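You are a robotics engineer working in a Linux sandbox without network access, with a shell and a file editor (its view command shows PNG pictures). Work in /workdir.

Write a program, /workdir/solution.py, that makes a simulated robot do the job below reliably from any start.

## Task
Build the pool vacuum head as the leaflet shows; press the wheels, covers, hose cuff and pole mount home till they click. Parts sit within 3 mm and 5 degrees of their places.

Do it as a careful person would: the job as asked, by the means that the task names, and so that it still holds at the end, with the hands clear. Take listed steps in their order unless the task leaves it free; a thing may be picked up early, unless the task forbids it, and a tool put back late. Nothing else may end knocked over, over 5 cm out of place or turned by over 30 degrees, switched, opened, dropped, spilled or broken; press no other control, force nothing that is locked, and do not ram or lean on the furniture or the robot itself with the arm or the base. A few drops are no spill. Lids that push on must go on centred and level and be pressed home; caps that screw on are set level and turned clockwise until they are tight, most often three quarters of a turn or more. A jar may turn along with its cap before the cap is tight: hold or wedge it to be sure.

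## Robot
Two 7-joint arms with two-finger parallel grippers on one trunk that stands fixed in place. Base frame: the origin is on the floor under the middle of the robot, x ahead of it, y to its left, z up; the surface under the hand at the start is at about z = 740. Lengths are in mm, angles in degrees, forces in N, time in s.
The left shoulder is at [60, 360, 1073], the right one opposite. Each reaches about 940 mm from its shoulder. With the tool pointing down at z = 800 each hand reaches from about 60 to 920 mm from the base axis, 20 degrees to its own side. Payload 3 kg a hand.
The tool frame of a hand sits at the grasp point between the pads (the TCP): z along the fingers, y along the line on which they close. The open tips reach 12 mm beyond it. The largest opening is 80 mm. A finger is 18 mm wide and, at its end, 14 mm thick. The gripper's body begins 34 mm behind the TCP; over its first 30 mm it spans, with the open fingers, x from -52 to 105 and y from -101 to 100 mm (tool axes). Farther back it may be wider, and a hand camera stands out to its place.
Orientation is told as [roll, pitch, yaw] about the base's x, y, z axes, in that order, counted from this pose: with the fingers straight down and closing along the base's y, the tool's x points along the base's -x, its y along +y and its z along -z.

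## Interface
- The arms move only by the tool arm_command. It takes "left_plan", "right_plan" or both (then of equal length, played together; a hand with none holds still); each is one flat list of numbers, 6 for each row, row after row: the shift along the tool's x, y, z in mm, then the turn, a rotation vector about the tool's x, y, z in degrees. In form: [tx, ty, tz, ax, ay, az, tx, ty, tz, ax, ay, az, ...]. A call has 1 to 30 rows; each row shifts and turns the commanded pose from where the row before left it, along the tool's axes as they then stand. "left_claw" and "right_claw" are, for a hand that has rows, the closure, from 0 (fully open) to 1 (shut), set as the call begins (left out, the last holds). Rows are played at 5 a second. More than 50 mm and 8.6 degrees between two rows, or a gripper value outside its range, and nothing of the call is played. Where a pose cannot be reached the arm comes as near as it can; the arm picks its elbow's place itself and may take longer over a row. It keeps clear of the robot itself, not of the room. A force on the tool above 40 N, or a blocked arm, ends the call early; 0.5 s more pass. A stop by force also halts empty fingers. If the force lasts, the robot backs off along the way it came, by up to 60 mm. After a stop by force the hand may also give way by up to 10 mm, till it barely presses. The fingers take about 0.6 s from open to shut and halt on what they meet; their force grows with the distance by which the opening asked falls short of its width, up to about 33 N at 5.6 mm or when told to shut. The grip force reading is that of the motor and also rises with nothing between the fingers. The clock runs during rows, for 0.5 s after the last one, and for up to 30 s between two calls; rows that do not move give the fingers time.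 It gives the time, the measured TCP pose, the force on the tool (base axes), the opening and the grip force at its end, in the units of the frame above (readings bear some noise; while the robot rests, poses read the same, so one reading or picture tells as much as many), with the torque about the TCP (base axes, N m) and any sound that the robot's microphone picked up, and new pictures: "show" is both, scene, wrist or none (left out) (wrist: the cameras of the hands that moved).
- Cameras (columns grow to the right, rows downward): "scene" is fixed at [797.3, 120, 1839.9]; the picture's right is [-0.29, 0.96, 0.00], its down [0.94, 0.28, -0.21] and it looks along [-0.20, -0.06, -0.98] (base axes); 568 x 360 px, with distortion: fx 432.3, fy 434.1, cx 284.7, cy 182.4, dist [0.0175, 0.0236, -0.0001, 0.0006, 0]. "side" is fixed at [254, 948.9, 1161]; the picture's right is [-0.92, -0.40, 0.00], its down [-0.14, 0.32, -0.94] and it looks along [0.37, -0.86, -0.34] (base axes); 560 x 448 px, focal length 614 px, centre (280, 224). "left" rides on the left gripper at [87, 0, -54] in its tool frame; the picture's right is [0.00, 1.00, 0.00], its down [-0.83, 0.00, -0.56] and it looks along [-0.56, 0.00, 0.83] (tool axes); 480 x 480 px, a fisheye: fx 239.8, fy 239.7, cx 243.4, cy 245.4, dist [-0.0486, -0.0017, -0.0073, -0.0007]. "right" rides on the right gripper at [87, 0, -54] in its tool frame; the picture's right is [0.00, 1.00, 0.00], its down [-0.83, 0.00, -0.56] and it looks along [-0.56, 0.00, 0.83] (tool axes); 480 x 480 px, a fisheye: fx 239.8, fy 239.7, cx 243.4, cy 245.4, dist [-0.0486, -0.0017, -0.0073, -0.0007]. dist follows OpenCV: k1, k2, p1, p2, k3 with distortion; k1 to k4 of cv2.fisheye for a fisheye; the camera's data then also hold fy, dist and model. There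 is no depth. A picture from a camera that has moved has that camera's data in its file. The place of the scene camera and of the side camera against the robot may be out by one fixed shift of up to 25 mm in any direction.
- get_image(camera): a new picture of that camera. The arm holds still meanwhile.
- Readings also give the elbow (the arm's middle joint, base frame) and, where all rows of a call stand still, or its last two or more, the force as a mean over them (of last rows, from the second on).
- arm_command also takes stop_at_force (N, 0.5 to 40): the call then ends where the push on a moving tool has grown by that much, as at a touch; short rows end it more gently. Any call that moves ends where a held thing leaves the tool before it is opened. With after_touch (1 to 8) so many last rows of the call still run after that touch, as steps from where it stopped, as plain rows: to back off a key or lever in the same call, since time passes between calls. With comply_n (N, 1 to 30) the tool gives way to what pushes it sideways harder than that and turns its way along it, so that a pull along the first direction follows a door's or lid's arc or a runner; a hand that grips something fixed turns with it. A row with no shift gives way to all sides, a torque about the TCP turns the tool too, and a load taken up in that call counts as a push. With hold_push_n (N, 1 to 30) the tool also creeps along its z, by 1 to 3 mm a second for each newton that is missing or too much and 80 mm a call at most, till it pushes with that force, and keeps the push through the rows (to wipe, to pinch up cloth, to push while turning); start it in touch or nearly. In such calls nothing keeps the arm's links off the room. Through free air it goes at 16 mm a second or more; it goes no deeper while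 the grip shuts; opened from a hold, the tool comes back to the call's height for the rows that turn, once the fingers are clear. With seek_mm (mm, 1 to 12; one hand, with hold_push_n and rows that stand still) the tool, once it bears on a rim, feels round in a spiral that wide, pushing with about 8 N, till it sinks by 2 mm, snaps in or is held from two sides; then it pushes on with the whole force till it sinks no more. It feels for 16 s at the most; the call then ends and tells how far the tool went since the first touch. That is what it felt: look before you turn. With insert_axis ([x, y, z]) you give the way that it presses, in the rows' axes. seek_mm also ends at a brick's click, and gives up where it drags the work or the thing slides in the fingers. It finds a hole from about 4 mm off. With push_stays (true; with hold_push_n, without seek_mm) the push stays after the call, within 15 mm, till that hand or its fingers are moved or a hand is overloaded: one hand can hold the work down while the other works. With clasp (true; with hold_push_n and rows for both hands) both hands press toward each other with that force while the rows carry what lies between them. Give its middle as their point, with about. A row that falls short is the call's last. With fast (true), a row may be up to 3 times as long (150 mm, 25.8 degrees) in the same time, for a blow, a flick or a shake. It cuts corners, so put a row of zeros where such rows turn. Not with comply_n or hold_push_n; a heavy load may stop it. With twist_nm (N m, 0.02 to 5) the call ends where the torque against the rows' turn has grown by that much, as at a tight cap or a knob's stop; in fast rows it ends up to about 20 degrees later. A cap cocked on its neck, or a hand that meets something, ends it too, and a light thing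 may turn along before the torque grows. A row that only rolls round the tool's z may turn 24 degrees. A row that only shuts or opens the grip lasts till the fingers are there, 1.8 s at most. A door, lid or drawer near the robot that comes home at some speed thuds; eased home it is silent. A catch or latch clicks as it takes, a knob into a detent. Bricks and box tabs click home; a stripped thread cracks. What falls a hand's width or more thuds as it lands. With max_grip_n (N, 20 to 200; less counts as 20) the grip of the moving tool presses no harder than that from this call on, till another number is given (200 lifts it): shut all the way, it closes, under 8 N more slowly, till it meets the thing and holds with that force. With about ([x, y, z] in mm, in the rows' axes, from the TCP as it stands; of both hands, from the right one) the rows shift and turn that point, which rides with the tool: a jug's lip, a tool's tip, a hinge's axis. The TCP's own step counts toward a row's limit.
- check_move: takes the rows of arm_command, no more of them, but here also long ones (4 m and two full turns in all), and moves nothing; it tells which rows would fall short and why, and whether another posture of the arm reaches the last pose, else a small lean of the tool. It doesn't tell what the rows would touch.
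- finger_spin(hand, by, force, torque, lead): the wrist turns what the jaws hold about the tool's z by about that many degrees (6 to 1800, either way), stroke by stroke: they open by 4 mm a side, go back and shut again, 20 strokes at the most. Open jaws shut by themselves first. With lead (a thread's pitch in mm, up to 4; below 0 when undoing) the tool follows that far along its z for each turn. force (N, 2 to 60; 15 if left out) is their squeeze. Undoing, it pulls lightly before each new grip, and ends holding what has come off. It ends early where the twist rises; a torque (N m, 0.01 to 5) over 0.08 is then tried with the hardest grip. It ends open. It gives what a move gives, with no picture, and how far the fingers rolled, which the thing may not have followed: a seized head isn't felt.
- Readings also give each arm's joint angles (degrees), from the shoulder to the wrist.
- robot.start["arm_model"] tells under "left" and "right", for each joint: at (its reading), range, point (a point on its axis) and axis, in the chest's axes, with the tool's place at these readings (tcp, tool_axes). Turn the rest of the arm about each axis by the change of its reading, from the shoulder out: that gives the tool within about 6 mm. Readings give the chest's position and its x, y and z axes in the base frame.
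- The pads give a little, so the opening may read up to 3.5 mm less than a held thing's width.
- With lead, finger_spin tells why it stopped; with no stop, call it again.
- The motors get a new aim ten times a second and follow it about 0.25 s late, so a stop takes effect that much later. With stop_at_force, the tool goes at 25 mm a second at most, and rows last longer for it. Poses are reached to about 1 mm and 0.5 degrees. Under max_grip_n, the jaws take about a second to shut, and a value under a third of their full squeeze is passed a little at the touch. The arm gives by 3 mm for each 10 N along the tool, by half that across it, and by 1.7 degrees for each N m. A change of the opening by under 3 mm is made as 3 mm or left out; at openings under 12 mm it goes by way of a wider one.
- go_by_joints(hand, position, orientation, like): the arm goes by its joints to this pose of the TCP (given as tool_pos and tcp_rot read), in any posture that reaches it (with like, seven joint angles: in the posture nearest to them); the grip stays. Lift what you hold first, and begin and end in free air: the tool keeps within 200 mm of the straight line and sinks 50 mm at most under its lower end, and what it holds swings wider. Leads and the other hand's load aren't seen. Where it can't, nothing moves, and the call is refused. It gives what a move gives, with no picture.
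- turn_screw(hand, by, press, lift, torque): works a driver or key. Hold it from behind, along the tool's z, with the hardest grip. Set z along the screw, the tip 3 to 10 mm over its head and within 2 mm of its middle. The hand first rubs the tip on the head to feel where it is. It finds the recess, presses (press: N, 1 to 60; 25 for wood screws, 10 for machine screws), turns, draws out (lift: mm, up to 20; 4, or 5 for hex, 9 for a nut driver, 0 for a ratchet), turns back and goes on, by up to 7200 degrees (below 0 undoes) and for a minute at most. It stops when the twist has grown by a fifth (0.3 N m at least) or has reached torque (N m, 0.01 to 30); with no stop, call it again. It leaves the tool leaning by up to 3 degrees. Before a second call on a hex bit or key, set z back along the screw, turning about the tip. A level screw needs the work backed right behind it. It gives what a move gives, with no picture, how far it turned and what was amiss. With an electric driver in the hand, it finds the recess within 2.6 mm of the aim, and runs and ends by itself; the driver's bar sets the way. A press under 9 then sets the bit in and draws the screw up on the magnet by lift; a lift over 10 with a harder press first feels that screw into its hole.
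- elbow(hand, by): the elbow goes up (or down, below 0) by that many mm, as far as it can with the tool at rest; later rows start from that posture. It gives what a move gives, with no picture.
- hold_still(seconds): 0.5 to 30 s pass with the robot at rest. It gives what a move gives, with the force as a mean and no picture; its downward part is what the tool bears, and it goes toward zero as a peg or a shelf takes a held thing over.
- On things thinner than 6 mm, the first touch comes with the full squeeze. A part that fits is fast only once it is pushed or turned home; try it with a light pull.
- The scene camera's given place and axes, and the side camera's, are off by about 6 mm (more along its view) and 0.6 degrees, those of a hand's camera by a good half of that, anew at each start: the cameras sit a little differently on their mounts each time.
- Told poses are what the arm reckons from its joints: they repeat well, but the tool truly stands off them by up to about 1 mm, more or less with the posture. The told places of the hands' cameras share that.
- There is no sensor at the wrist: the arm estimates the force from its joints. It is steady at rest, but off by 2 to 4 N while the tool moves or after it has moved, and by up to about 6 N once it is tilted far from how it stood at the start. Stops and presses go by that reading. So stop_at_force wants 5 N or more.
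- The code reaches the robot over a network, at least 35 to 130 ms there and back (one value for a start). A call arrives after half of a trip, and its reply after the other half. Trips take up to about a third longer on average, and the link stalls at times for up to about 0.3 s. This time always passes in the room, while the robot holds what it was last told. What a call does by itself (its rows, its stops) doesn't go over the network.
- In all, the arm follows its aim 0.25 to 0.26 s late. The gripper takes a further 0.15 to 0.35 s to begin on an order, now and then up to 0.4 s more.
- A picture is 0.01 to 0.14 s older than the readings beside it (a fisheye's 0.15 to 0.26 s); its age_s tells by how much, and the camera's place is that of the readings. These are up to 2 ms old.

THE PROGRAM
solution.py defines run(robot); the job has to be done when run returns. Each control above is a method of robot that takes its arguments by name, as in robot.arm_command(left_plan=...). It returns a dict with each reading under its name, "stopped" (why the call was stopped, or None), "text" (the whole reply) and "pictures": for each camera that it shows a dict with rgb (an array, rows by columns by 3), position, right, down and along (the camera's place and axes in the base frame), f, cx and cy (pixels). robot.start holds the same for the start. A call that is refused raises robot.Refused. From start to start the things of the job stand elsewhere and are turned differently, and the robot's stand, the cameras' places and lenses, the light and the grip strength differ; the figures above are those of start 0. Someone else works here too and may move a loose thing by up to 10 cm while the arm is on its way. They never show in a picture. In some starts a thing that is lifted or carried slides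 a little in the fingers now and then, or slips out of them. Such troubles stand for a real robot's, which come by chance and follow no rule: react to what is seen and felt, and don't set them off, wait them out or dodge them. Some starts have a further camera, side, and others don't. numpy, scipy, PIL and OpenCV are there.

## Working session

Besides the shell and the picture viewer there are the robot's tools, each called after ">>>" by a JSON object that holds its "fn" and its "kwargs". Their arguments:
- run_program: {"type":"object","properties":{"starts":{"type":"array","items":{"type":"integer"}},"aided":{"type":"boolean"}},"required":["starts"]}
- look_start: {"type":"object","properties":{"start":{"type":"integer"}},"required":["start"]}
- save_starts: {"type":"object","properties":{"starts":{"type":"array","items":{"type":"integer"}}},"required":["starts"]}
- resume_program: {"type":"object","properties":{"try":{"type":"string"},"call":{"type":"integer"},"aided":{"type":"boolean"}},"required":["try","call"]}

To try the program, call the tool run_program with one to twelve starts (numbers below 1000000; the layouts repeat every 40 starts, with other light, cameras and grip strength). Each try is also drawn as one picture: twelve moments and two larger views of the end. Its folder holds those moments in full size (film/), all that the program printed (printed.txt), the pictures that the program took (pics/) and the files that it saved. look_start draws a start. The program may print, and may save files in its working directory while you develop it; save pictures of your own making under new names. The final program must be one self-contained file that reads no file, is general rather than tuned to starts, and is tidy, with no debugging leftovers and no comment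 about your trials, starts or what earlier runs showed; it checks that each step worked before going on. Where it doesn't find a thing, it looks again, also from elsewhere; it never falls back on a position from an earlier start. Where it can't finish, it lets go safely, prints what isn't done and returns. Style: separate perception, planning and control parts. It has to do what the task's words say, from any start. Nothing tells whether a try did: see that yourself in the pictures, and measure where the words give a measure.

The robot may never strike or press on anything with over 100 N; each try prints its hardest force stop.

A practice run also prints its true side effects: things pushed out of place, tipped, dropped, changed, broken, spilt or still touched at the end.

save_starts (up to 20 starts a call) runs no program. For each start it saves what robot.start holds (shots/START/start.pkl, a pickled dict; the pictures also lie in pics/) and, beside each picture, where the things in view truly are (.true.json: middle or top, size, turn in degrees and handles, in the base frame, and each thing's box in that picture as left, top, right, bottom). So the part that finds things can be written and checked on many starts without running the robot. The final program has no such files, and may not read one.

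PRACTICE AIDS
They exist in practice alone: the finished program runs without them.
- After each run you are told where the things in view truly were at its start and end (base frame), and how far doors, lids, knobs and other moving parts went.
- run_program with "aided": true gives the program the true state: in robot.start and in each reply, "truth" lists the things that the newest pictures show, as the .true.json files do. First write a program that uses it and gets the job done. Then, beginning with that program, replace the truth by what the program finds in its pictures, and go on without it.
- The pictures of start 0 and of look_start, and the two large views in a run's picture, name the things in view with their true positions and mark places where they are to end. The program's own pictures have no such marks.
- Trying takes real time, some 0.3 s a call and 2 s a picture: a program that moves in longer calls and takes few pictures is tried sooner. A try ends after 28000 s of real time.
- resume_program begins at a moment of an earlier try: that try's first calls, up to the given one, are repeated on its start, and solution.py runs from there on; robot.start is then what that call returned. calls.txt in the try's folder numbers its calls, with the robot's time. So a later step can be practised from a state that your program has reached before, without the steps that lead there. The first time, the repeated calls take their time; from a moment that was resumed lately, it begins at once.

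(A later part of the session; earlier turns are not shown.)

View /workdir/out/m.png

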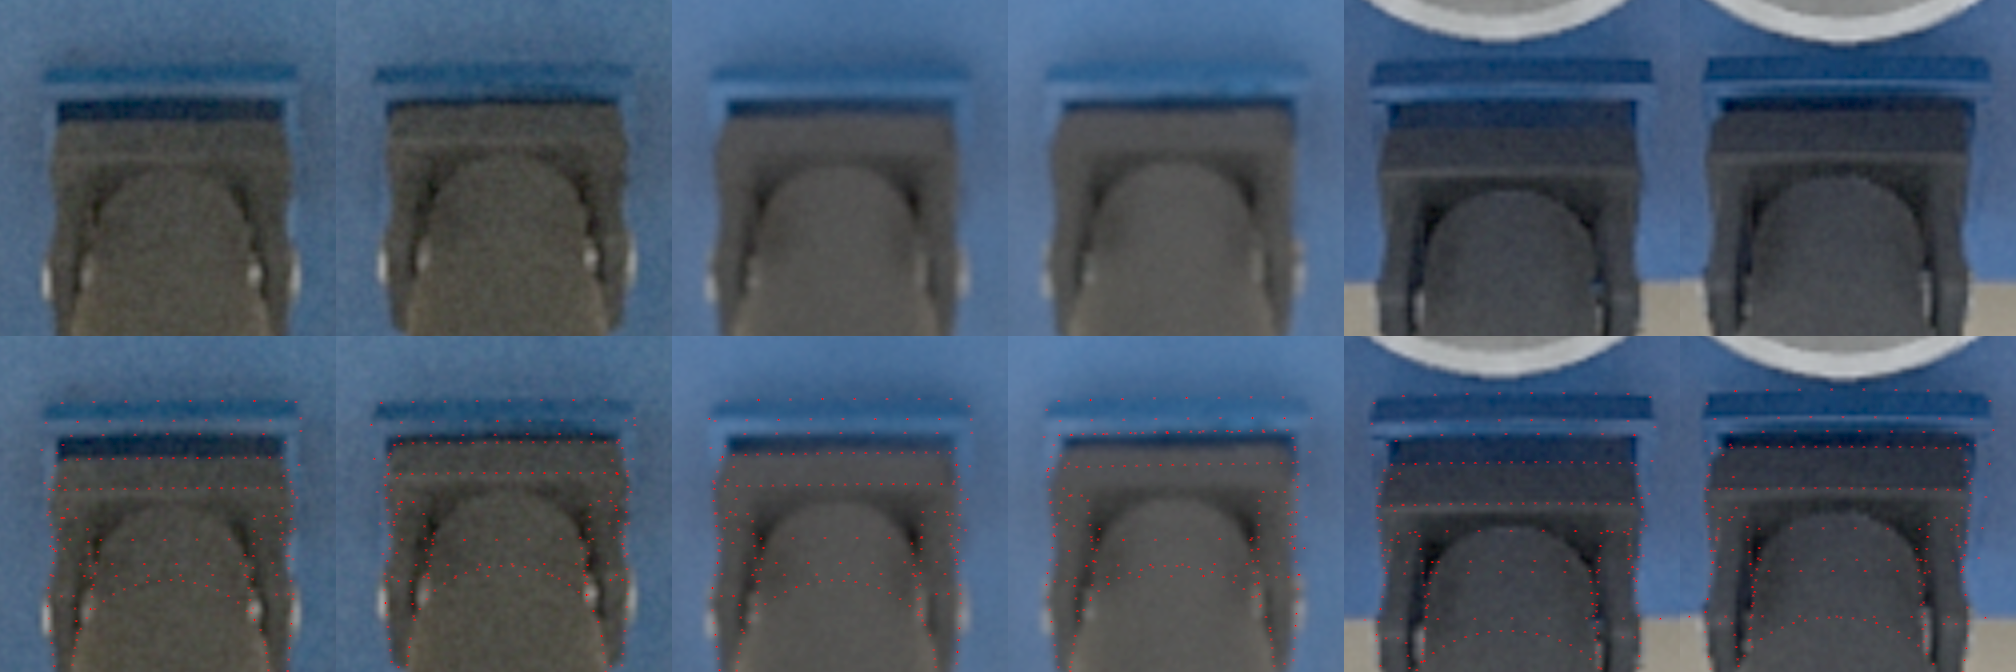

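```bash
cd /workdir/dev; ls; wc -l src/*.py; cat src/10_geometry.py src/20_models.py
```

```text
body.pkl
body2.pkl
build.sh
cam.py
chaos.py
dev_survey.py
ed.py
exp3.py
explib.py
fitdims.py
head.py
head2.py
kin0.py
lib.py
mock.py
models0.py
mont.py
refine_body.py
rep.sh
replay.py
show.sh
src
summ.py
summ2.py
t.py
t1.py
t2.py
t3.py
t4.py
t5.py
t6.py
tail.py
  193 src/10_geometry.py
  223 src/20_models.py
  207 src/30_camera.py
  358 src/32_find.py
  431 src/40_planning.py
  157 src/50_control.py
  324 src/60_job.py
 1893 total
"""Builds the pool vacuum head: wheels, weights, covers, hose cuff and pole mount.

Lengths are in mm and angles in degrees. A pose is a 4 x 4 matrix. The file has five parts:
geometry, models of the things, perception, planning and control, with the job at the end.
"""
import copy
import itertools
import math
import warnings
from contextlib import contextmanager, suppress
from dataclasses import dataclass, field
from functools import cached_property, lru_cache

import cv2
import numpy as np
from scipy import ndimage
from scipy.optimize import least_squares
from scipy.spatial import cKDTree
from scipy.spatial.transform import Rotation

# ======================================================================================
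# Geometry
# ======================================================================================

X, Y, Z = np.eye(3)
TOOL_DOWN = np.diag([-1.0, 1.0, -1.0, 1.0])


def shift(x=0.0, y=0.0, z=0.0):
    pose = np.eye(4)
    pose[:3, 3] = x, y, z
    return pose


def turn(axis, angle=1.0):
    pose = np.eye(4)
    pose[:3, :3] = Rotation.from_rotvec(np.asarray(axis, float) * angle, degrees=True).as_matrix()
    return pose


def frame(origin, x_axis, z_axis):
    """The pose with this z axis whose x axis is nearest to the given one."""
    z_axis = unit(z_axis)
    y_axis = unit(np.cross(z_axis, x_axis))
    pose = shift(*origin)
    pose[:3, :3] = np.column_stack([np.cross(y_axis, z_axis), y_axis, z_axis])
    return pose


def unit(vectors):
    vectors = np.asarray(vectors, float)
    return vectors / (np.linalg.norm(vectors, axis=-1, keepdims=True) + 1e-12)


def inv(pose):
    return np.linalg.inv(pose)


def apply(pose, points):
    return np.asarray(points, float) @ pose[:3, :3].T + pose[:3, 3]


def step_pose(step):
    """The pose for six numbers: a shift, then a rotation vector."""
    return shift(*step[:3]) @ turn(step[3:])


def pose_step(pose):
    return np.r_[pose[:3, 3], Rotation.from_matrix(pose[:3, :3]).as_rotvec(degrees=True)]


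def gap_between(first, second):
    """The distance and the angle between two poses."""
    step = pose_step(inv(first) @ second)
    return np.linalg.norm(step[:3]), np.linalg.norm(step[3:])


def angle_between(first, second):
    return np.degrees(np.arccos(np.clip(unit(first) @ unit(second), -1, 1)))


def raised(pose, height):
    return shift(z=height) @ pose


def backed(tool, distance):
    """A tool pose drawn back along its fingers."""
    return tool @ shift(z=-distance)


def swing(source, target):
    """The least turn that takes one direction into another."""
    axis = np.cross(unit(source), unit(target))
    return turn(unit(axis) if np.linalg.norm(axis) > 1e-9 else X, angle_between(source, target))


def rectangle(half_x, half_y, z=0.0, radius=0.0):
    """A counter-clockwise ring of points, with rounded corners if a radius is given."""
    arc = np.linspace(0, 90, 7) if radius else [45]
    return np.array([[sx * (half_x - radius) + radius * np.cos(np.radians(90 * i + a)),
                      sy * (half_y - radius) + radius * np.sin(np.radians(90 * i + a)), z]
                     for i, (sx, sy) in enumerate([(1, 1), (-1, 1), (-1, -1), (1, -1)])
                     for a in arc])


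def lathe(profile, sides=32):
    """The rings of a surface of revolution about z, from (radius, z) pairs."""
    angle = np.linspace(0, 2 * np.pi, sides, endpoint=False)
    return np.array([np.column_stack([r * np.cos(angle), r * np.sin(angle), np.full(sides, z)])
                     for r, z in profile])


def capped(*rings):
    """Closes a stack of rings at both ends."""
    ends = [np.broadcast_to(ring.mean(0), ring.shape) for ring in (rings[0], rings[-1])]
    return np.array([ends[0], *rings, ends[1]])


def block(half_x, half_y, bottom, top):
    return capped(rectangle(half_x, half_y, bottom), rectangle(half_x, half_y, top))


def bevelled_block(half_x, half_y, bottom, top, bevel):
    def ring(inset, z, corner):
        a, b = half_x - inset, half_y - inset
        return np.array([[sx * x, sy * y, z] for sx, sy in ((1, 1), (-1, 1), (-1, -1), (1, -1))
                         for x, y in [(a, b - corner), (a - corner, b)][::sx * sy]])
    return capped(ring(bevel, bottom, 0.01), ring(0, bottom + bevel, bevel),
                  ring(0, top - bevel, bevel), ring(bevel, top, 0.01))


def fence(inner, outer, bottom, top):
    """A rectangular wall on a floor, from its inner and outer half sizes."""
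    return np.array([rectangle(outer[0] + 0.1, outer[1] + 0.1, bottom), rectangle(*outer, bottom),
                     rectangle(*outer, top), rectangle(*inner, top), rectangle(*inner, bottom),
                     rectangle(inner[0] - 0.1, inner[1] - 0.1, bottom)])


class Mesh:
    """Stacks of rings joined by quads; keeps the edges with the normals on both their sides."""

    def __init__(self, *stacks):
        self.stacks = stacks
        starts, ends, lefts, rights, triangles = [], [], [], [], []
        for rings in stacks:
            onward = np.roll(rings, -1, axis=1)
            normals = unit(np.cross(onward[1:] - rings[:-1], rings[1:] - onward[:-1]))
            starts += [rings[1:-1], rings[:-1]]
            ends += [onward[1:-1], rings[1:]]
            lefts += [normals[1:], np.roll(normals, 1, axis=1)]
            rights += [normals[:-1], normals]
            triangles += [np.stack([rings[:-1], onward[:-1], onward[1:]], 2).reshape(-1, 3, 3),
                          np.stack([rings[:-1], onward[1:], rings[1:]], 2).reshape(-1, 3, 3)]
        start, end, left, right = (np.concatenate([a.reshape(-1, 3) for a in arrays])
                                   for arrays in (starts, ends, lefts, rights))
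        real = (np.linalg.norm(end - start, axis=1) > 0.3) & ((left * right).sum(1) < 0.9999)
        self.start, self.end, self.left, self.right = start[real], end[real], left[real], right[real]
        triangles = np.concatenate(triangles)
        areas = np.cross(triangles[:, 1] - triangles[:, 0], triangles[:, 2] - triangles[:, 0])
        real = np.linalg.norm(areas, axis=1) > 1e-3
        self.triangles, self.normals = triangles[real], unit(areas[real])
        self.offsets = (self.normals * self.triangles[:, 0]).sum(1)
        self.corners = np.unique(self.triangles.reshape(-1, 3), axis=0)
        self.radius = np.linalg.norm(self.corners, axis=1).max()

    @cached_property
    def surface(self):
        """Points spread evenly over the surface, in random order, and the normal at each."""
        pitch = max(2.0, self.radius / 55)
        points, normals = [], []
        for triangle, normal in zip(self.triangles, self.normals):
            steps = int(np.linalg.norm(triangle - triangle[[1, 2, 0]], axis=1).max() / pitch) + 1
            i, j = np.triu_indices(steps + 1)
            points.append(np.column_stack([i, j - i, steps - j]) / steps @ triangle)
            normals.append(np.broadcast_to(normal, points[-1].shape))
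        points, normals = np.concatenate(points), np.concatenate(normals)
        first = np.unique(np.rint(points / pitch), axis=0, return_index=True)[1]
        first = np.random.default_rng(0).permutation(first)
        return points[first], normals[first]

    def hides(self, eye, points, slack=0.7):
        """Which points lie behind the mesh as seen from the eye (all in the mesh's frame)."""
        rays = points - eye
        hit = np.linalg.norm(np.cross(unit(rays), eye), axis=1) < self.radius
        if hit.any():
            a, b, c = (self.triangles[self.normals @ eye > self.offsets][:, i] - eye for i in range(3))
            normal = np.cross(b - a, c - a)
            rays = rays[hit] - slack * unit(rays[hit])
            behind = rays @ normal.T < (normal * a).sum(1)
            for first, second in ((a, b), (b, c), (c, a)):
                behind &= rays @ np.cross(first, second).T <= 0
            hit[hit] = behind.any(1)
        return hit


# ======================================================================================
# Models of the things and of the hand
# ======================================================================================

TABLE = 740.0
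BENCH = (150.0, 1040.0, -730.0, 730.0)  # where things are looked for: x from, to, y from, to
PLATE = 13.0                            # the top of the body's plate, above the table
FORKS = [(x, y) for x in (-122.0, 122.0) for y in (-46.0, 46.0)]
POCKETS = [(x, y) for x in (-68.0, 68.0) for y in (-33.7, 33.7)]
PORT, SOCKET = (0.0, -26.0), (0.0, 44.0)
OTHER = {"left": "right", "right": "left"}


@dataclass(eq=False)
class Grasp:
    """The tool's pose in a part's frame, and the part's width between the pads."""
    pose: np.ndarray
    width: float
    cost: float = 0.0
    rough: bool = False   # the pads don't square the part, so it can only be laid down again

    @property
    def gap(self):
        """How far the jaws are open on their way to the part."""
        return min(80.0, self.width + (7.0 if self.rough else 12.0))


@dataclass(eq=False)
class Kind:
    """A kind of thing: its looks, how it lies and is held, and where it goes on the body."""
    name: str
    colour: str
    mesh: Mesh
    turns: list                                  # the turns that leave it as it is
    ups: list                                    # its directions that point up at rest, the usual first
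    grasps: list = field(default_factory=list)
    seats: list = field(default_factory=list)    # its places in the body's frame
    rims: tuple = ()                             # how far above its seat it can catch, highest first
    clicks: bool = False

    @property
    def family(self):
        """Kinds of one family can't be told apart safely by colour alone."""
        return "plain" if self.colour in ("white", "grey", "black") else self.colour

    @property
    def is_round(self):
        return len(self.turns) > 4

    def resting(self, up):
        """Its pose on a floor at z = 0 with this direction pointing up."""
        pose = swing(up, Z)
        return raised(pose, -apply(pose, self.mesh.corners)[:, 2].min())

    def nearest_twin(self, pose, model):
        """Of the poses that look the same as this one, the one most like the model."""
        twin = max((pose @ one for one in self.turns), key=lambda p: (p * model)[:3, :3].sum())
        if self.is_round:
            twin[:3, :3] = swing(model[:3, 2], twin[:3, 2])[:3, :3] @ model[:3, :3]
        return twin


@dataclass(eq=False)
class Thing:
    """One thing. It is loose, held, seated, or lost; a lost one keeps the pose it had last."""
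    kind: Kind
    pose: np.ndarray = None
    state: str = "lost"
    seat: int = None
    vain_searches: int = 0


def grasps(point, approach, closing, width, cost=0.0, pitches=(0,)):
    """Grasps both ways round and pitched about the closing line, all with the tips equally deep."""
    straight = frame(point, np.cross(closing, approach), approach)
    found = []
    for flip, pitch in itertools.product((0, 180), pitches):
        tips = 12 * np.cos(np.radians(pitch)) + 9 * abs(np.sin(np.radians(pitch)))
        pose = backed(straight @ turn(Z, flip), tips - 12) @ turn(Y, pitch)
        found.append(Grasp(pose, width, cost + (pitch / 20) ** 2))
    return found


def body_mesh():
    stacks = [capped(rectangle(150.2, 80.2, 8.3, 16), rectangle(150.2, 80.2, PLATE, 16))]
    slot = np.array([rectangle(8.3, 22.2, PLATE + 0.01), rectangle(8.2, 22.1, PLATE + 0.01),
                     rectangle(8.2, 22.1, PLATE - 0.2)])
    prong = np.array([[4.3, PLATE, 0], [13, PLATE, 0], [8.9, 30, 0], [6.1, 30, 0], [4.3, 26.3, 0]])
    for place in FORKS:
        stacks.append(apply(shift(*place), slot))
        for side in (-10.9, 10.9):
            cheek = shift(*place) @ shift(x=side)
            stacks.append(apply(cheek, block(2.6, 4.5, PLATE, 18.9)))
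            stacks += [apply(cheek @ frame((0, 0, 0), way * Y, way * X),
                             capped(prong - 2.6 * Z, prong + 2.6 * Z)) for way in (1, -1)]
    for x, y in POCKETS:
        stacks.append(apply(shift(x, y), fence((10, 31.1), (12.6, 33.7), PLATE, 18.85)[2:]))
        if y > 0:
            stacks.append(apply(shift(x), fence((12, 67), (12.6, 67.5), PLATE, 18.85)[:4]))
    ring = [(20.3, PLATE), (20.2, PLATE), (20.2, 24.8), (16.7, 24.8), (16.7, PLATE)]
    stacks.append(apply(shift(*PORT), lathe(ring)))
    stacks.append(apply(shift(*SOCKET), fence((20.45, 13.6), (23.1, 16.25), PLATE, 21.9)))
    return Mesh(*stacks)


def holder_mesh():
    cheek = capped(rectangle(2.5, 15, 6), rectangle(2.5, 10, 37))
    return Mesh(block(58, 64, 0, 6), *[apply(shift(x, y), cheek)
                                       for x in (-41, -19, 19, 41) for y in (-34, 34)])


def leaflet_mesh():
    section = np.array([[-98, 0, 0], [96.5, 0, 0], [54, 265, 0]])
    return Mesh(apply(frame((0, 0, 0), Y, X), capped(section - 210 * Z, section + 210 * Z)))


def wheel_mesh():
    half = [(21.5, 6.0), (20.5, 6.9), (16.9, 6.9), (16.9, 3.4), (3.1, 3.4), (3.1, 14.3), (0, 14.3)]
    return Mesh(lathe([(r, -z) for r, z in half[::-1]] + half))


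def cover_mesh():
    hollow = [rectangle(0, 0, 7.7), rectangle(13.9, 68.6, 7.7), rectangle(13.9, 68.6, -10.2)]
    shell = [rectangle(16.4, 71.2, -10.2), rectangle(16.3, 71.1, 9.4), rectangle(15.5, 70.3, 10.2)]
    return Mesh(np.array(hollow + shell + [rectangle(0, 0, 10.2)]))


def cuff_mesh():
    return Mesh(lathe([(13.9, -12), (13.9, -29.6), (14.6, -29.6), (16.05, -28), (16.05, -17),
                       (21.6, -17), (21.6, -11.5), (19.2, -11.5), (18.1, 29.3), (15.5, 29.3),
                       (15.5, -12)]))


def pole_mount_mesh():
    ears = [apply(shift(x), block(2, 8.1, -37.7, -15)) for x in (-15.7, 15.7)]
    tube = lathe([(12.3, -37.7), (12.3, -10.4), (13.8, -10.4), (13.75, 49.6), (11, 49.6), (11, 20)])
    return Mesh(bevelled_block(19.8, 12.95, -50, -37.7, 0.65), tube, *ears)


SAME = [np.eye(4)]
HALF_TURN = [np.eye(4), turn(Z, 180)]
ROUND = [turn(Z, angle) for angle in range(0, 360, 15)]
PITCHES = (0, -15, 15, -30, 30)

BODY = Kind("body", "blue", body_mesh(), SAME, [Z])
HOLDER = Kind("wheel holder", "brown", holder_mesh(), HALF_TURN, [Z])
LEAFLET = Kind("leaflet", "paper", leaflet_mesh(), SAME, [Z])
WHEEL = Kind(
    "wheel", "white", wheel_mesh(), ROUND + [one @ turn(X, 180) for one in ROUND],
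    ups=[Z, unit([0.41, 0, 1]), X],
    grasps=(grasps((0, 0, 3.5), -Z, Y, 43, pitches=PITCHES) + grasps((22, 0, 0), -X, Z, 13.5)
            + grasps((4, 0, 0), -X, Y, 43, cost=4)),
    seats=[frame((x, y, 22.6), -Z, X) for x, y in FORKS], rims=(28.0, 10.4), clicks=True)
WEIGHT = Kind(
    "weight", "grey", Mesh(bevelled_block(8.9, 30.05, -8.2, 8.2, 1.1)),
    HALF_TURN + [turn(X, 180), turn(Y, 180)], ups=[Z, X],
    grasps=(grasps((0, 0, 11.5), -Z, X, 18, pitches=PITCHES)
            + grasps((0, 0, 7), -Z, X, 18, cost=0.5, pitches=PITCHES)
            + grasps((6, 0, 0), -X, Z, 16, cost=1, pitches=PITCHES)
            + grasps((6, 0, 0), -X, Y, 60, cost=1, pitches=PITCHES)
            + grasps((0, 0, 7), -Z, Y, 60, cost=3, pitches=PITCHES)),
    seats=[shift(x, y, PLATE + 8.1) for x, y in POCKETS], rims=(5.9,))
COVER = Kind(
    "cover", "yellow", cover_mesh(), HALF_TURN, ups=[Z, -Z, X],
    grasps=(grasps((0, 0, 8), -Z, X, 33, pitches=PITCHES)
            + grasps((0, 45, 8), -Z, X, 33, cost=3, pitches=PITCHES)
            + grasps((0, 30, -6), Z, X, 33, cost=1, pitches=PITCHES)
            + grasps((2, 62, 0), -X, Z, 20.5, cost=2, pitches=PITCHES)),
    seats=[shift(x, 0, PLATE + 10.2) for x, y in POCKETS if y > 0], rims=(16.3, 5.9), clicks=True)
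CUFF = Kind(
    "hose cuff", "white", cuff_mesh(), ROUND, ups=[unit([1, 0, -0.07]), Z, -Z],
    grasps=(grasps((0, 0, 24), -Z, Y, 37, pitches=(0, -15, 15))
            + grasps((0, 0, -1.5), -X, Y, 38, pitches=PITCHES)
            + grasps((0, 0, 23), -X, Y, 36.5, cost=1, pitches=PITCHES)
            + grasps((0, 0, -30.5), Z, Y, 32, cost=2)
            + grasps((12, 0, 0), -X, Z, 59, cost=4)),
    seats=[shift(*PORT, 41.8)], rims=(12.6,), clicks=True)
POLE_MOUNT = Kind(
    "pole mount", "black", pole_mount_mesh(), HALF_TURN, ups=[unit([0, 1, 0.015]), X, Z],
    grasps=(grasps((0, 0, 45), -Z, X, 27.5, pitches=(0, -15, 15))
            + [one for roll in range(0, 180, 15) for z, cost in ((2, 0), (40, 1.5))
               for one in grasps((0, 0, z), apply(turn(Z, roll), -Y), apply(turn(Z, roll), X), 27.5,
                                 cost + (roll > 0), PITCHES if roll % 90 == 0 else (0,))]),
    seats=[shift(*SOCKET, PLATE + 50)], rims=(8.9,), clicks=True)
LEAFLET_ORDER = [WHEEL, WEIGHT, COVER, CUFF, POLE_MOUNT]
KINDS = [BODY, LEAFLET, HOLDER] + LEAFLET_ORDER


def hand_boxes(gap, shut=None):
    """The hand as boxes in the tool's frame, each as its lowest and its highest corner.

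    With shut, the fingers' boxes take in their way from the one opening to the other.
    """
    inner, outer = (gap if shut is None else shut) / 2, gap / 2
    boxes = [[(-21, -104, -62), (21, 104, -34)], [(-32, -104, -102), (32, 104, -62)],
             [(-52, -17, -77), (0, 17, -41)], [(-47, -47, -260), (47, 47, -102)],
             [(-70, -75, -145), (0, 75, -106)], [(25, -6, -96), (80, 6, -66)],
             [(72, -18, -79), (108, 18, -54)], [(84, -18, -54), (103, 18, -43)]]
    for half, thick, back, front in ((9, 14.5, 2, 12), (9.5, 20, -8, 2), (10.5, 27, -34, -8)):
        boxes += [[(-half, inner, back), (half, outer + thick, front)],
                  [(-half, -outer - thick, back), (half, -inner, front)]]
    return np.array(boxes, float)


def boxes_mesh(boxes):
    return Mesh(*[block(*(high - low)[:2] / 2, low[2], high[2]) + (low + high) / 2 * [1, 1, 0]
                  for low, high in boxes])


@lru_cache(maxsize=None)
def hand_outline(gap):
    """Points along all the edges of the hand's boxes."""
    mesh = boxes_mesh(hand_boxes(gap))
    return np.concatenate([np.linspace(a, b, int(np.linalg.norm(b - a) / 7) + 2)
                           for a, b in zip(mesh.start, mesh.end)])


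def own_hand_mesh(gap):
    """What a hand's camera has of its own hand in sight, a little oversize."""
    boxes = hand_boxes(gap)[[0, 1, -6, -5, -4, -3, -2, -1]]
    return boxes_mesh(boxes + [[-1, 0, 0], [1, 0, 1]])
```

```bash
cd /workdir/dev; cat src/30_camera.py
```

```text
# ======================================================================================
# Perception
# ======================================================================================

class View:
    """A picture of a hand's fisheye camera, with the camera's pose and what blocks its sight."""

    FIELD = np.radians(56)

    def __init__(self, picture, mount=np.eye(4), blockers=()):
        self.light = (np.asarray(picture["rgb"], np.float32) / 255) ** 2.2
        self.told = frame(picture["position"], picture["right"], picture["along"])
        self.pose = self.told @ mount
        self.focal = np.array([picture["f"], picture.get("fy", picture["f"])])
        self.centre = np.array([picture["cx"], picture["cy"]])
        self.lens = np.r_[picture["dist"][::-1], 1.0]
        self.blockers = list(blockers)
        self.colours = self.classify(np.asarray(picture["rgb"], np.float32))

    @property
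    def eye(self):
        return self.pose[:3, 3]

    def project(self, points):
        local = (points - self.eye) @ self.pose[:3, :3]
        radius = np.hypot(local[..., 0], local[..., 1]) + 1e-9
        angle = np.minimum(np.arctan2(radius, local[..., 2]), 1.4)
        scale = angle * np.polyval(self.lens, angle ** 2) / radius
        return self.centre + self.focal * local[..., :2] * scale[..., None]

    def past(self, things):
        """The same view with these things blocking its sight as well."""
        view = copy.copy(self)
        view.blockers = self.blockers + [(thing.kind.mesh, thing.pose) for thing in things]
        return view

    def sees(self, points):
        seen = unit(points - self.eye) @ self.pose[:3, 2] > np.cos(self.FIELD)
        for mesh, pose in self.blockers:
            back = inv(pose)
            seen[seen] = ~mesh.hides(apply(back, self.eye), apply(back, points[seen]))
        return seen

    def sample(self, image, pixels):
        flat = pixels.reshape(len(pixels), -1, 2).astype(np.float32)
        values = cv2.remap(image, flat, None, cv2.INTER_LINEAR, borderMode=cv2.BORDER_REPLICATE)
        return values.reshape(pixels.shape[:-1] + image.shape[2:])

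    def classify(self, rgb):
        """For each colour a picture of how much each pixel has it, judged against the table top."""
        red, green, blue = np.log(cv2.GaussianBlur(rgb, (0, 0), 0.8) + 4).transpose(2, 0, 1)
        light, warm = (red + green + blue) / 3, red - blue
        table = self.eye * [1, 1, 0] + TABLE * Z + plane_points(-350, 350, -350, 350, 10).reshape(-1, 3)
        pixels = np.vstack([self.centre, self.project(table[self.sees(table)])])
        tints = self.sample(warm, pixels)
        tints = tints[(tints > 0.06) & (tints < 0.6)]
        warm = warm - (np.median(tints) if len(tints) else 0.25)
        bare = cv2.erode((np.abs(warm) < 0.07) * (light > 3.5).astype(np.float32), np.ones((5, 5)))
        usual = np.median(np.r_[light.mean(), self.sample(light, pixels)[self.sample(bare, pixels) > 0.5]])
        bare *= light > usual - 0.45
        light = light - ((cv2.GaussianBlur(light * bare, (0, 0), 30) + 0.02 * usual)
                         / (cv2.GaussianBlur(bare, (0, 0), 30) + 0.02))
        plain = ramp(warm, -0.07, -0.13) * ramp(warm, -0.75, -0.55)
        return {"blue": ramp(warm, -0.6, -0.8), "yellow": ramp(warm, 0.65, 0.85),
                "brown": ramp(warm, 0.13, 0.23) * ramp(warm, 0.85, 0.65),
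                "white": plain * ramp(light, -0.22, 0.0),
                "grey": plain * ramp(light, 0.35, 0.15) * ramp(light, -0.85, -0.65),
                "black": ramp(warm, 0.05, -0.08) * ramp(warm, -0.75, -0.55) * ramp(light, -0.45, -0.65),
                "paper": ramp(np.abs(warm), 0.07, 0.13)}


def ramp(values, none, full):
    return np.clip((values - none) / (full - none), 0, 1).astype(np.float32)


def plane_points(x_from, x_to, y_from, y_to, pitch):
    x, y = np.meshgrid(np.arange(x_from, x_to, pitch), np.arange(y_from, y_to, pitch))
    return np.dstack([x, y, 0 * x]).astype(float)


class EdgeScan:
    """Points on the visible edges of a posed mesh, each with the picture's edge strength across it."""

    PITCH = 0.5

    def __init__(self, view, mesh, pose, reach):
        self.view = view
        eye, up = apply(inv(pose), view.eye), pose[2, :3]
        sight = unit(eye - (mesh.start + mesh.end) / 2)
        left, right = (sight * mesh.left).sum(1), (sight * mesh.right).sum(1)
        outline = left * right < 0
        shade = (mesh.left - mesh.right) @ up
        crease = (np.minimum(left, right) > 0.1) & (np.abs(shade) > 0.5)
        span = np.linalg.norm(view.project(apply(pose, mesh.end))
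                              - view.project(apply(pose, mesh.start)), axis=1)
        ends = np.cumsum(np.minimum(span, 600) * (outline | crease))
        spacing = np.clip(ends[-1] / 700, 3, 8)
        marks = np.arange(spacing / 2, ends[-1], spacing)
        edge = np.searchsorted(ends, marks)
        share = 1 - (ends[edge] - marks) / np.minimum(span[edge], 600)
        points = mesh.start[edge] + share[:, None] * (mesh.end - mesh.start)[edge]
        seen = view.sees(apply(pose, points))
        seen[seen] = ~mesh.hides(eye, points[seen])
        self.edge, self.share, self.points = edge[seen], share[seen], points[seen]
        self.outline = outline[self.edge]
        self.pixels = view.project(apply(pose, self.points))
        onward = self.points + 0.1 * unit(mesh.end - mesh.start)[self.edge]
        along = unit(view.project(apply(pose, onward)) - self.pixels)
        self.across = np.column_stack([along[:, 1], -along[:, 0]])
        self.offsets = np.arange(-reach, reach + self.PITCH / 2, self.PITCH)
        self.strength = np.zeros((0, len(self.offsets)))
        if len(self.points):
            self.strength = self.measure(along, np.sign(shade[self.edge]))

    def measure(self, along, brighter):
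        """Outlines may have any contrast; at a crease the face that looks up is the brighter one."""
        strip = (self.pixels[:, None, None] + self.across[:, None, None] * self.offsets[:, None, None]
                 + along[:, None, None] * np.arange(-2.0, 2.5)[:, None])
        colours = self.view.sample(self.view.light, strip).mean(2)
        slope = ndimage.gaussian_filter1d(colours, 0.7 / self.PITCH, axis=1, order=1) / self.PITCH
        slope /= 0.04 + 2.2 * colours.mean((1, 2))[:, None, None]
        grey = slope.mean(2)
        contrast = np.sqrt(grey ** 2 + 2 * slope.var(2))
        return np.where(self.outline[:, None], contrast, np.maximum(grey * brighter[:, None], 0))

    def offsets_at(self, points):
        return ((self.view.project(points) - self.pixels) * self.across).sum(-1)

    def peaks(self):
        """Where the strength has its local peaks, and how much of a true edge each one is."""
        below, here, above = self.strength[:, :-2], self.strength[:, 1:-1], self.strength[:, 2:]
        peak = (here > below) & (here >= above)
        between = np.where(peak, (above - below) / (2 * np.maximum(2 * here - above - below, 1e-9)), 0)
        return self.offsets[1:-1] + self.PITCH * between, peak * here ** 2 / (here ** 2 + 0.025 ** 2)

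    def nearest_peaks(self, offsets, width):
        """For each point the offset of the best edge near the given one, and a weight for it."""
        place, worth = self.peaks()
        worth = worth * np.exp(-0.5 * ((place - offsets[:, None]) / width) ** 2)
        best = (worth * self.strength[:, 1:-1] ** 0.3).argmax(1)[:, None]
        place, weight = (np.take_along_axis(v, best, 1)[:, 0] for v in (place, worth))
        return np.where(weight > 0, place, offsets), weight

    def blurred_worth(self, blur):
        """For each point and offset, how good the best edge near that offset is."""
        worth = np.pad(self.peaks()[1] * np.minimum(self.strength[:, 1:-1] / 0.1, 1) ** 0.3, ((0, 0), (1, 1)))
        taps = self.PITCH * np.arange(-round(3 * blur / self.PITCH), round(3 * blur / self.PITCH) + 1)
        spread = ndimage.grey_dilation(np.log(worth + 1e-3), structure=-0.5 * (taps[None] / blur) ** 2)
        return np.pad(np.exp(spread)[:, 1:-1], ((0, 0), (1, 1)))


@dataclass
class Fit:
    """A pose found in pictures, and the share of the model's edges that the pictures bear out."""
    pose: np.ndarray
    support: float = 0.0
    count: int = 0
    information: np.ndarray = None


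def fit_edges(mesh, pose, views, spread, reach=6.0, pivot=None):
    """Moves a mesh till its edges lie on those in the pictures.

    spread says how far the given pose may be out, along and about the pivot's axes (the base's
    axes through the mesh's origin if none is given); reach says the same in pixels.
    """
    pivot = shift(*pose[:3, 3]) if pivot is None else pivot
    local = inv(pivot) @ pose
    spread = np.asarray(spread, float)
    trials = np.random.default_rng(0).normal(size=(1500, 6)) * np.linspace(0, 1.5, 1500)[:, None]
    step, weights = np.zeros(6), np.zeros(0)
    for stage, widths in enumerate([(2.0, 1.5, 1.2), (1.5, 1.0, 1.0), (1.0, 0.8, 0.8)]):
        here = pivot @ step_pose(step) @ local
        scans = [EdgeScan(view, mesh, here, 4 if stage else reach + 3) for view in views]
        scans = [scan for scan in scans if len(scan.points)]
        if not scans:
            return Fit(pose)
        nudged = [pivot @ step_pose(step + 0.01 * one) @ local for one in np.eye(6)]
        slopes = [np.column_stack([scan.offsets_at(apply(p, scan.points)) for p in nudged]) / 0.01
                  for scan in scans]
        slope, change = np.vstack(slopes), np.zeros(6)
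        if stage == 0:
            change = likeliest_step(scans, slopes, trials, spread)
        for width in widths:
            peaks = [scan.nearest_peaks(s @ change, width) for scan, s in zip(scans, slopes)]
            places, weights = (np.concatenate(v) for v in zip(*peaks))
            weighted = slope.T * weights / (0.8 * width) ** 2 / (1 + weights.sum() / (80 * len(scans)))
            change = np.linalg.solve(weighted @ slope + np.diag(spread ** -2),
                                     weighted @ places - step / spread ** 2)
        step = step + change
    return Fit(pivot @ step_pose(step) @ local, float(weights.mean()), len(weights), weighted @ slope)


def likeliest_step(scans, slopes, trials, spread):
    """Of many trial steps, in ever narrower clouds, the one that puts most points on edges."""
    centre = np.zeros(6)
    for scale, blur in ((1.0, 2.0), (0.35, 1.3), (0.12, 0.8)):
        steps = centre + scale * trials * spread
        score = -0.5 * ((steps / spread) ** 2).sum(1)
        for scan, slope in zip(scans, slopes):
            worth = scan.blurred_worth(blur)
            index = np.rint((slope @ steps.T - scan.offsets[0]) / scan.PITCH).astype(int)
            score += np.take_along_axis(worth, np.clip(index, 0, worth.shape[1] - 1), 1).sum(0)
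        centre = steps[score.argmax()]
    return centre
```

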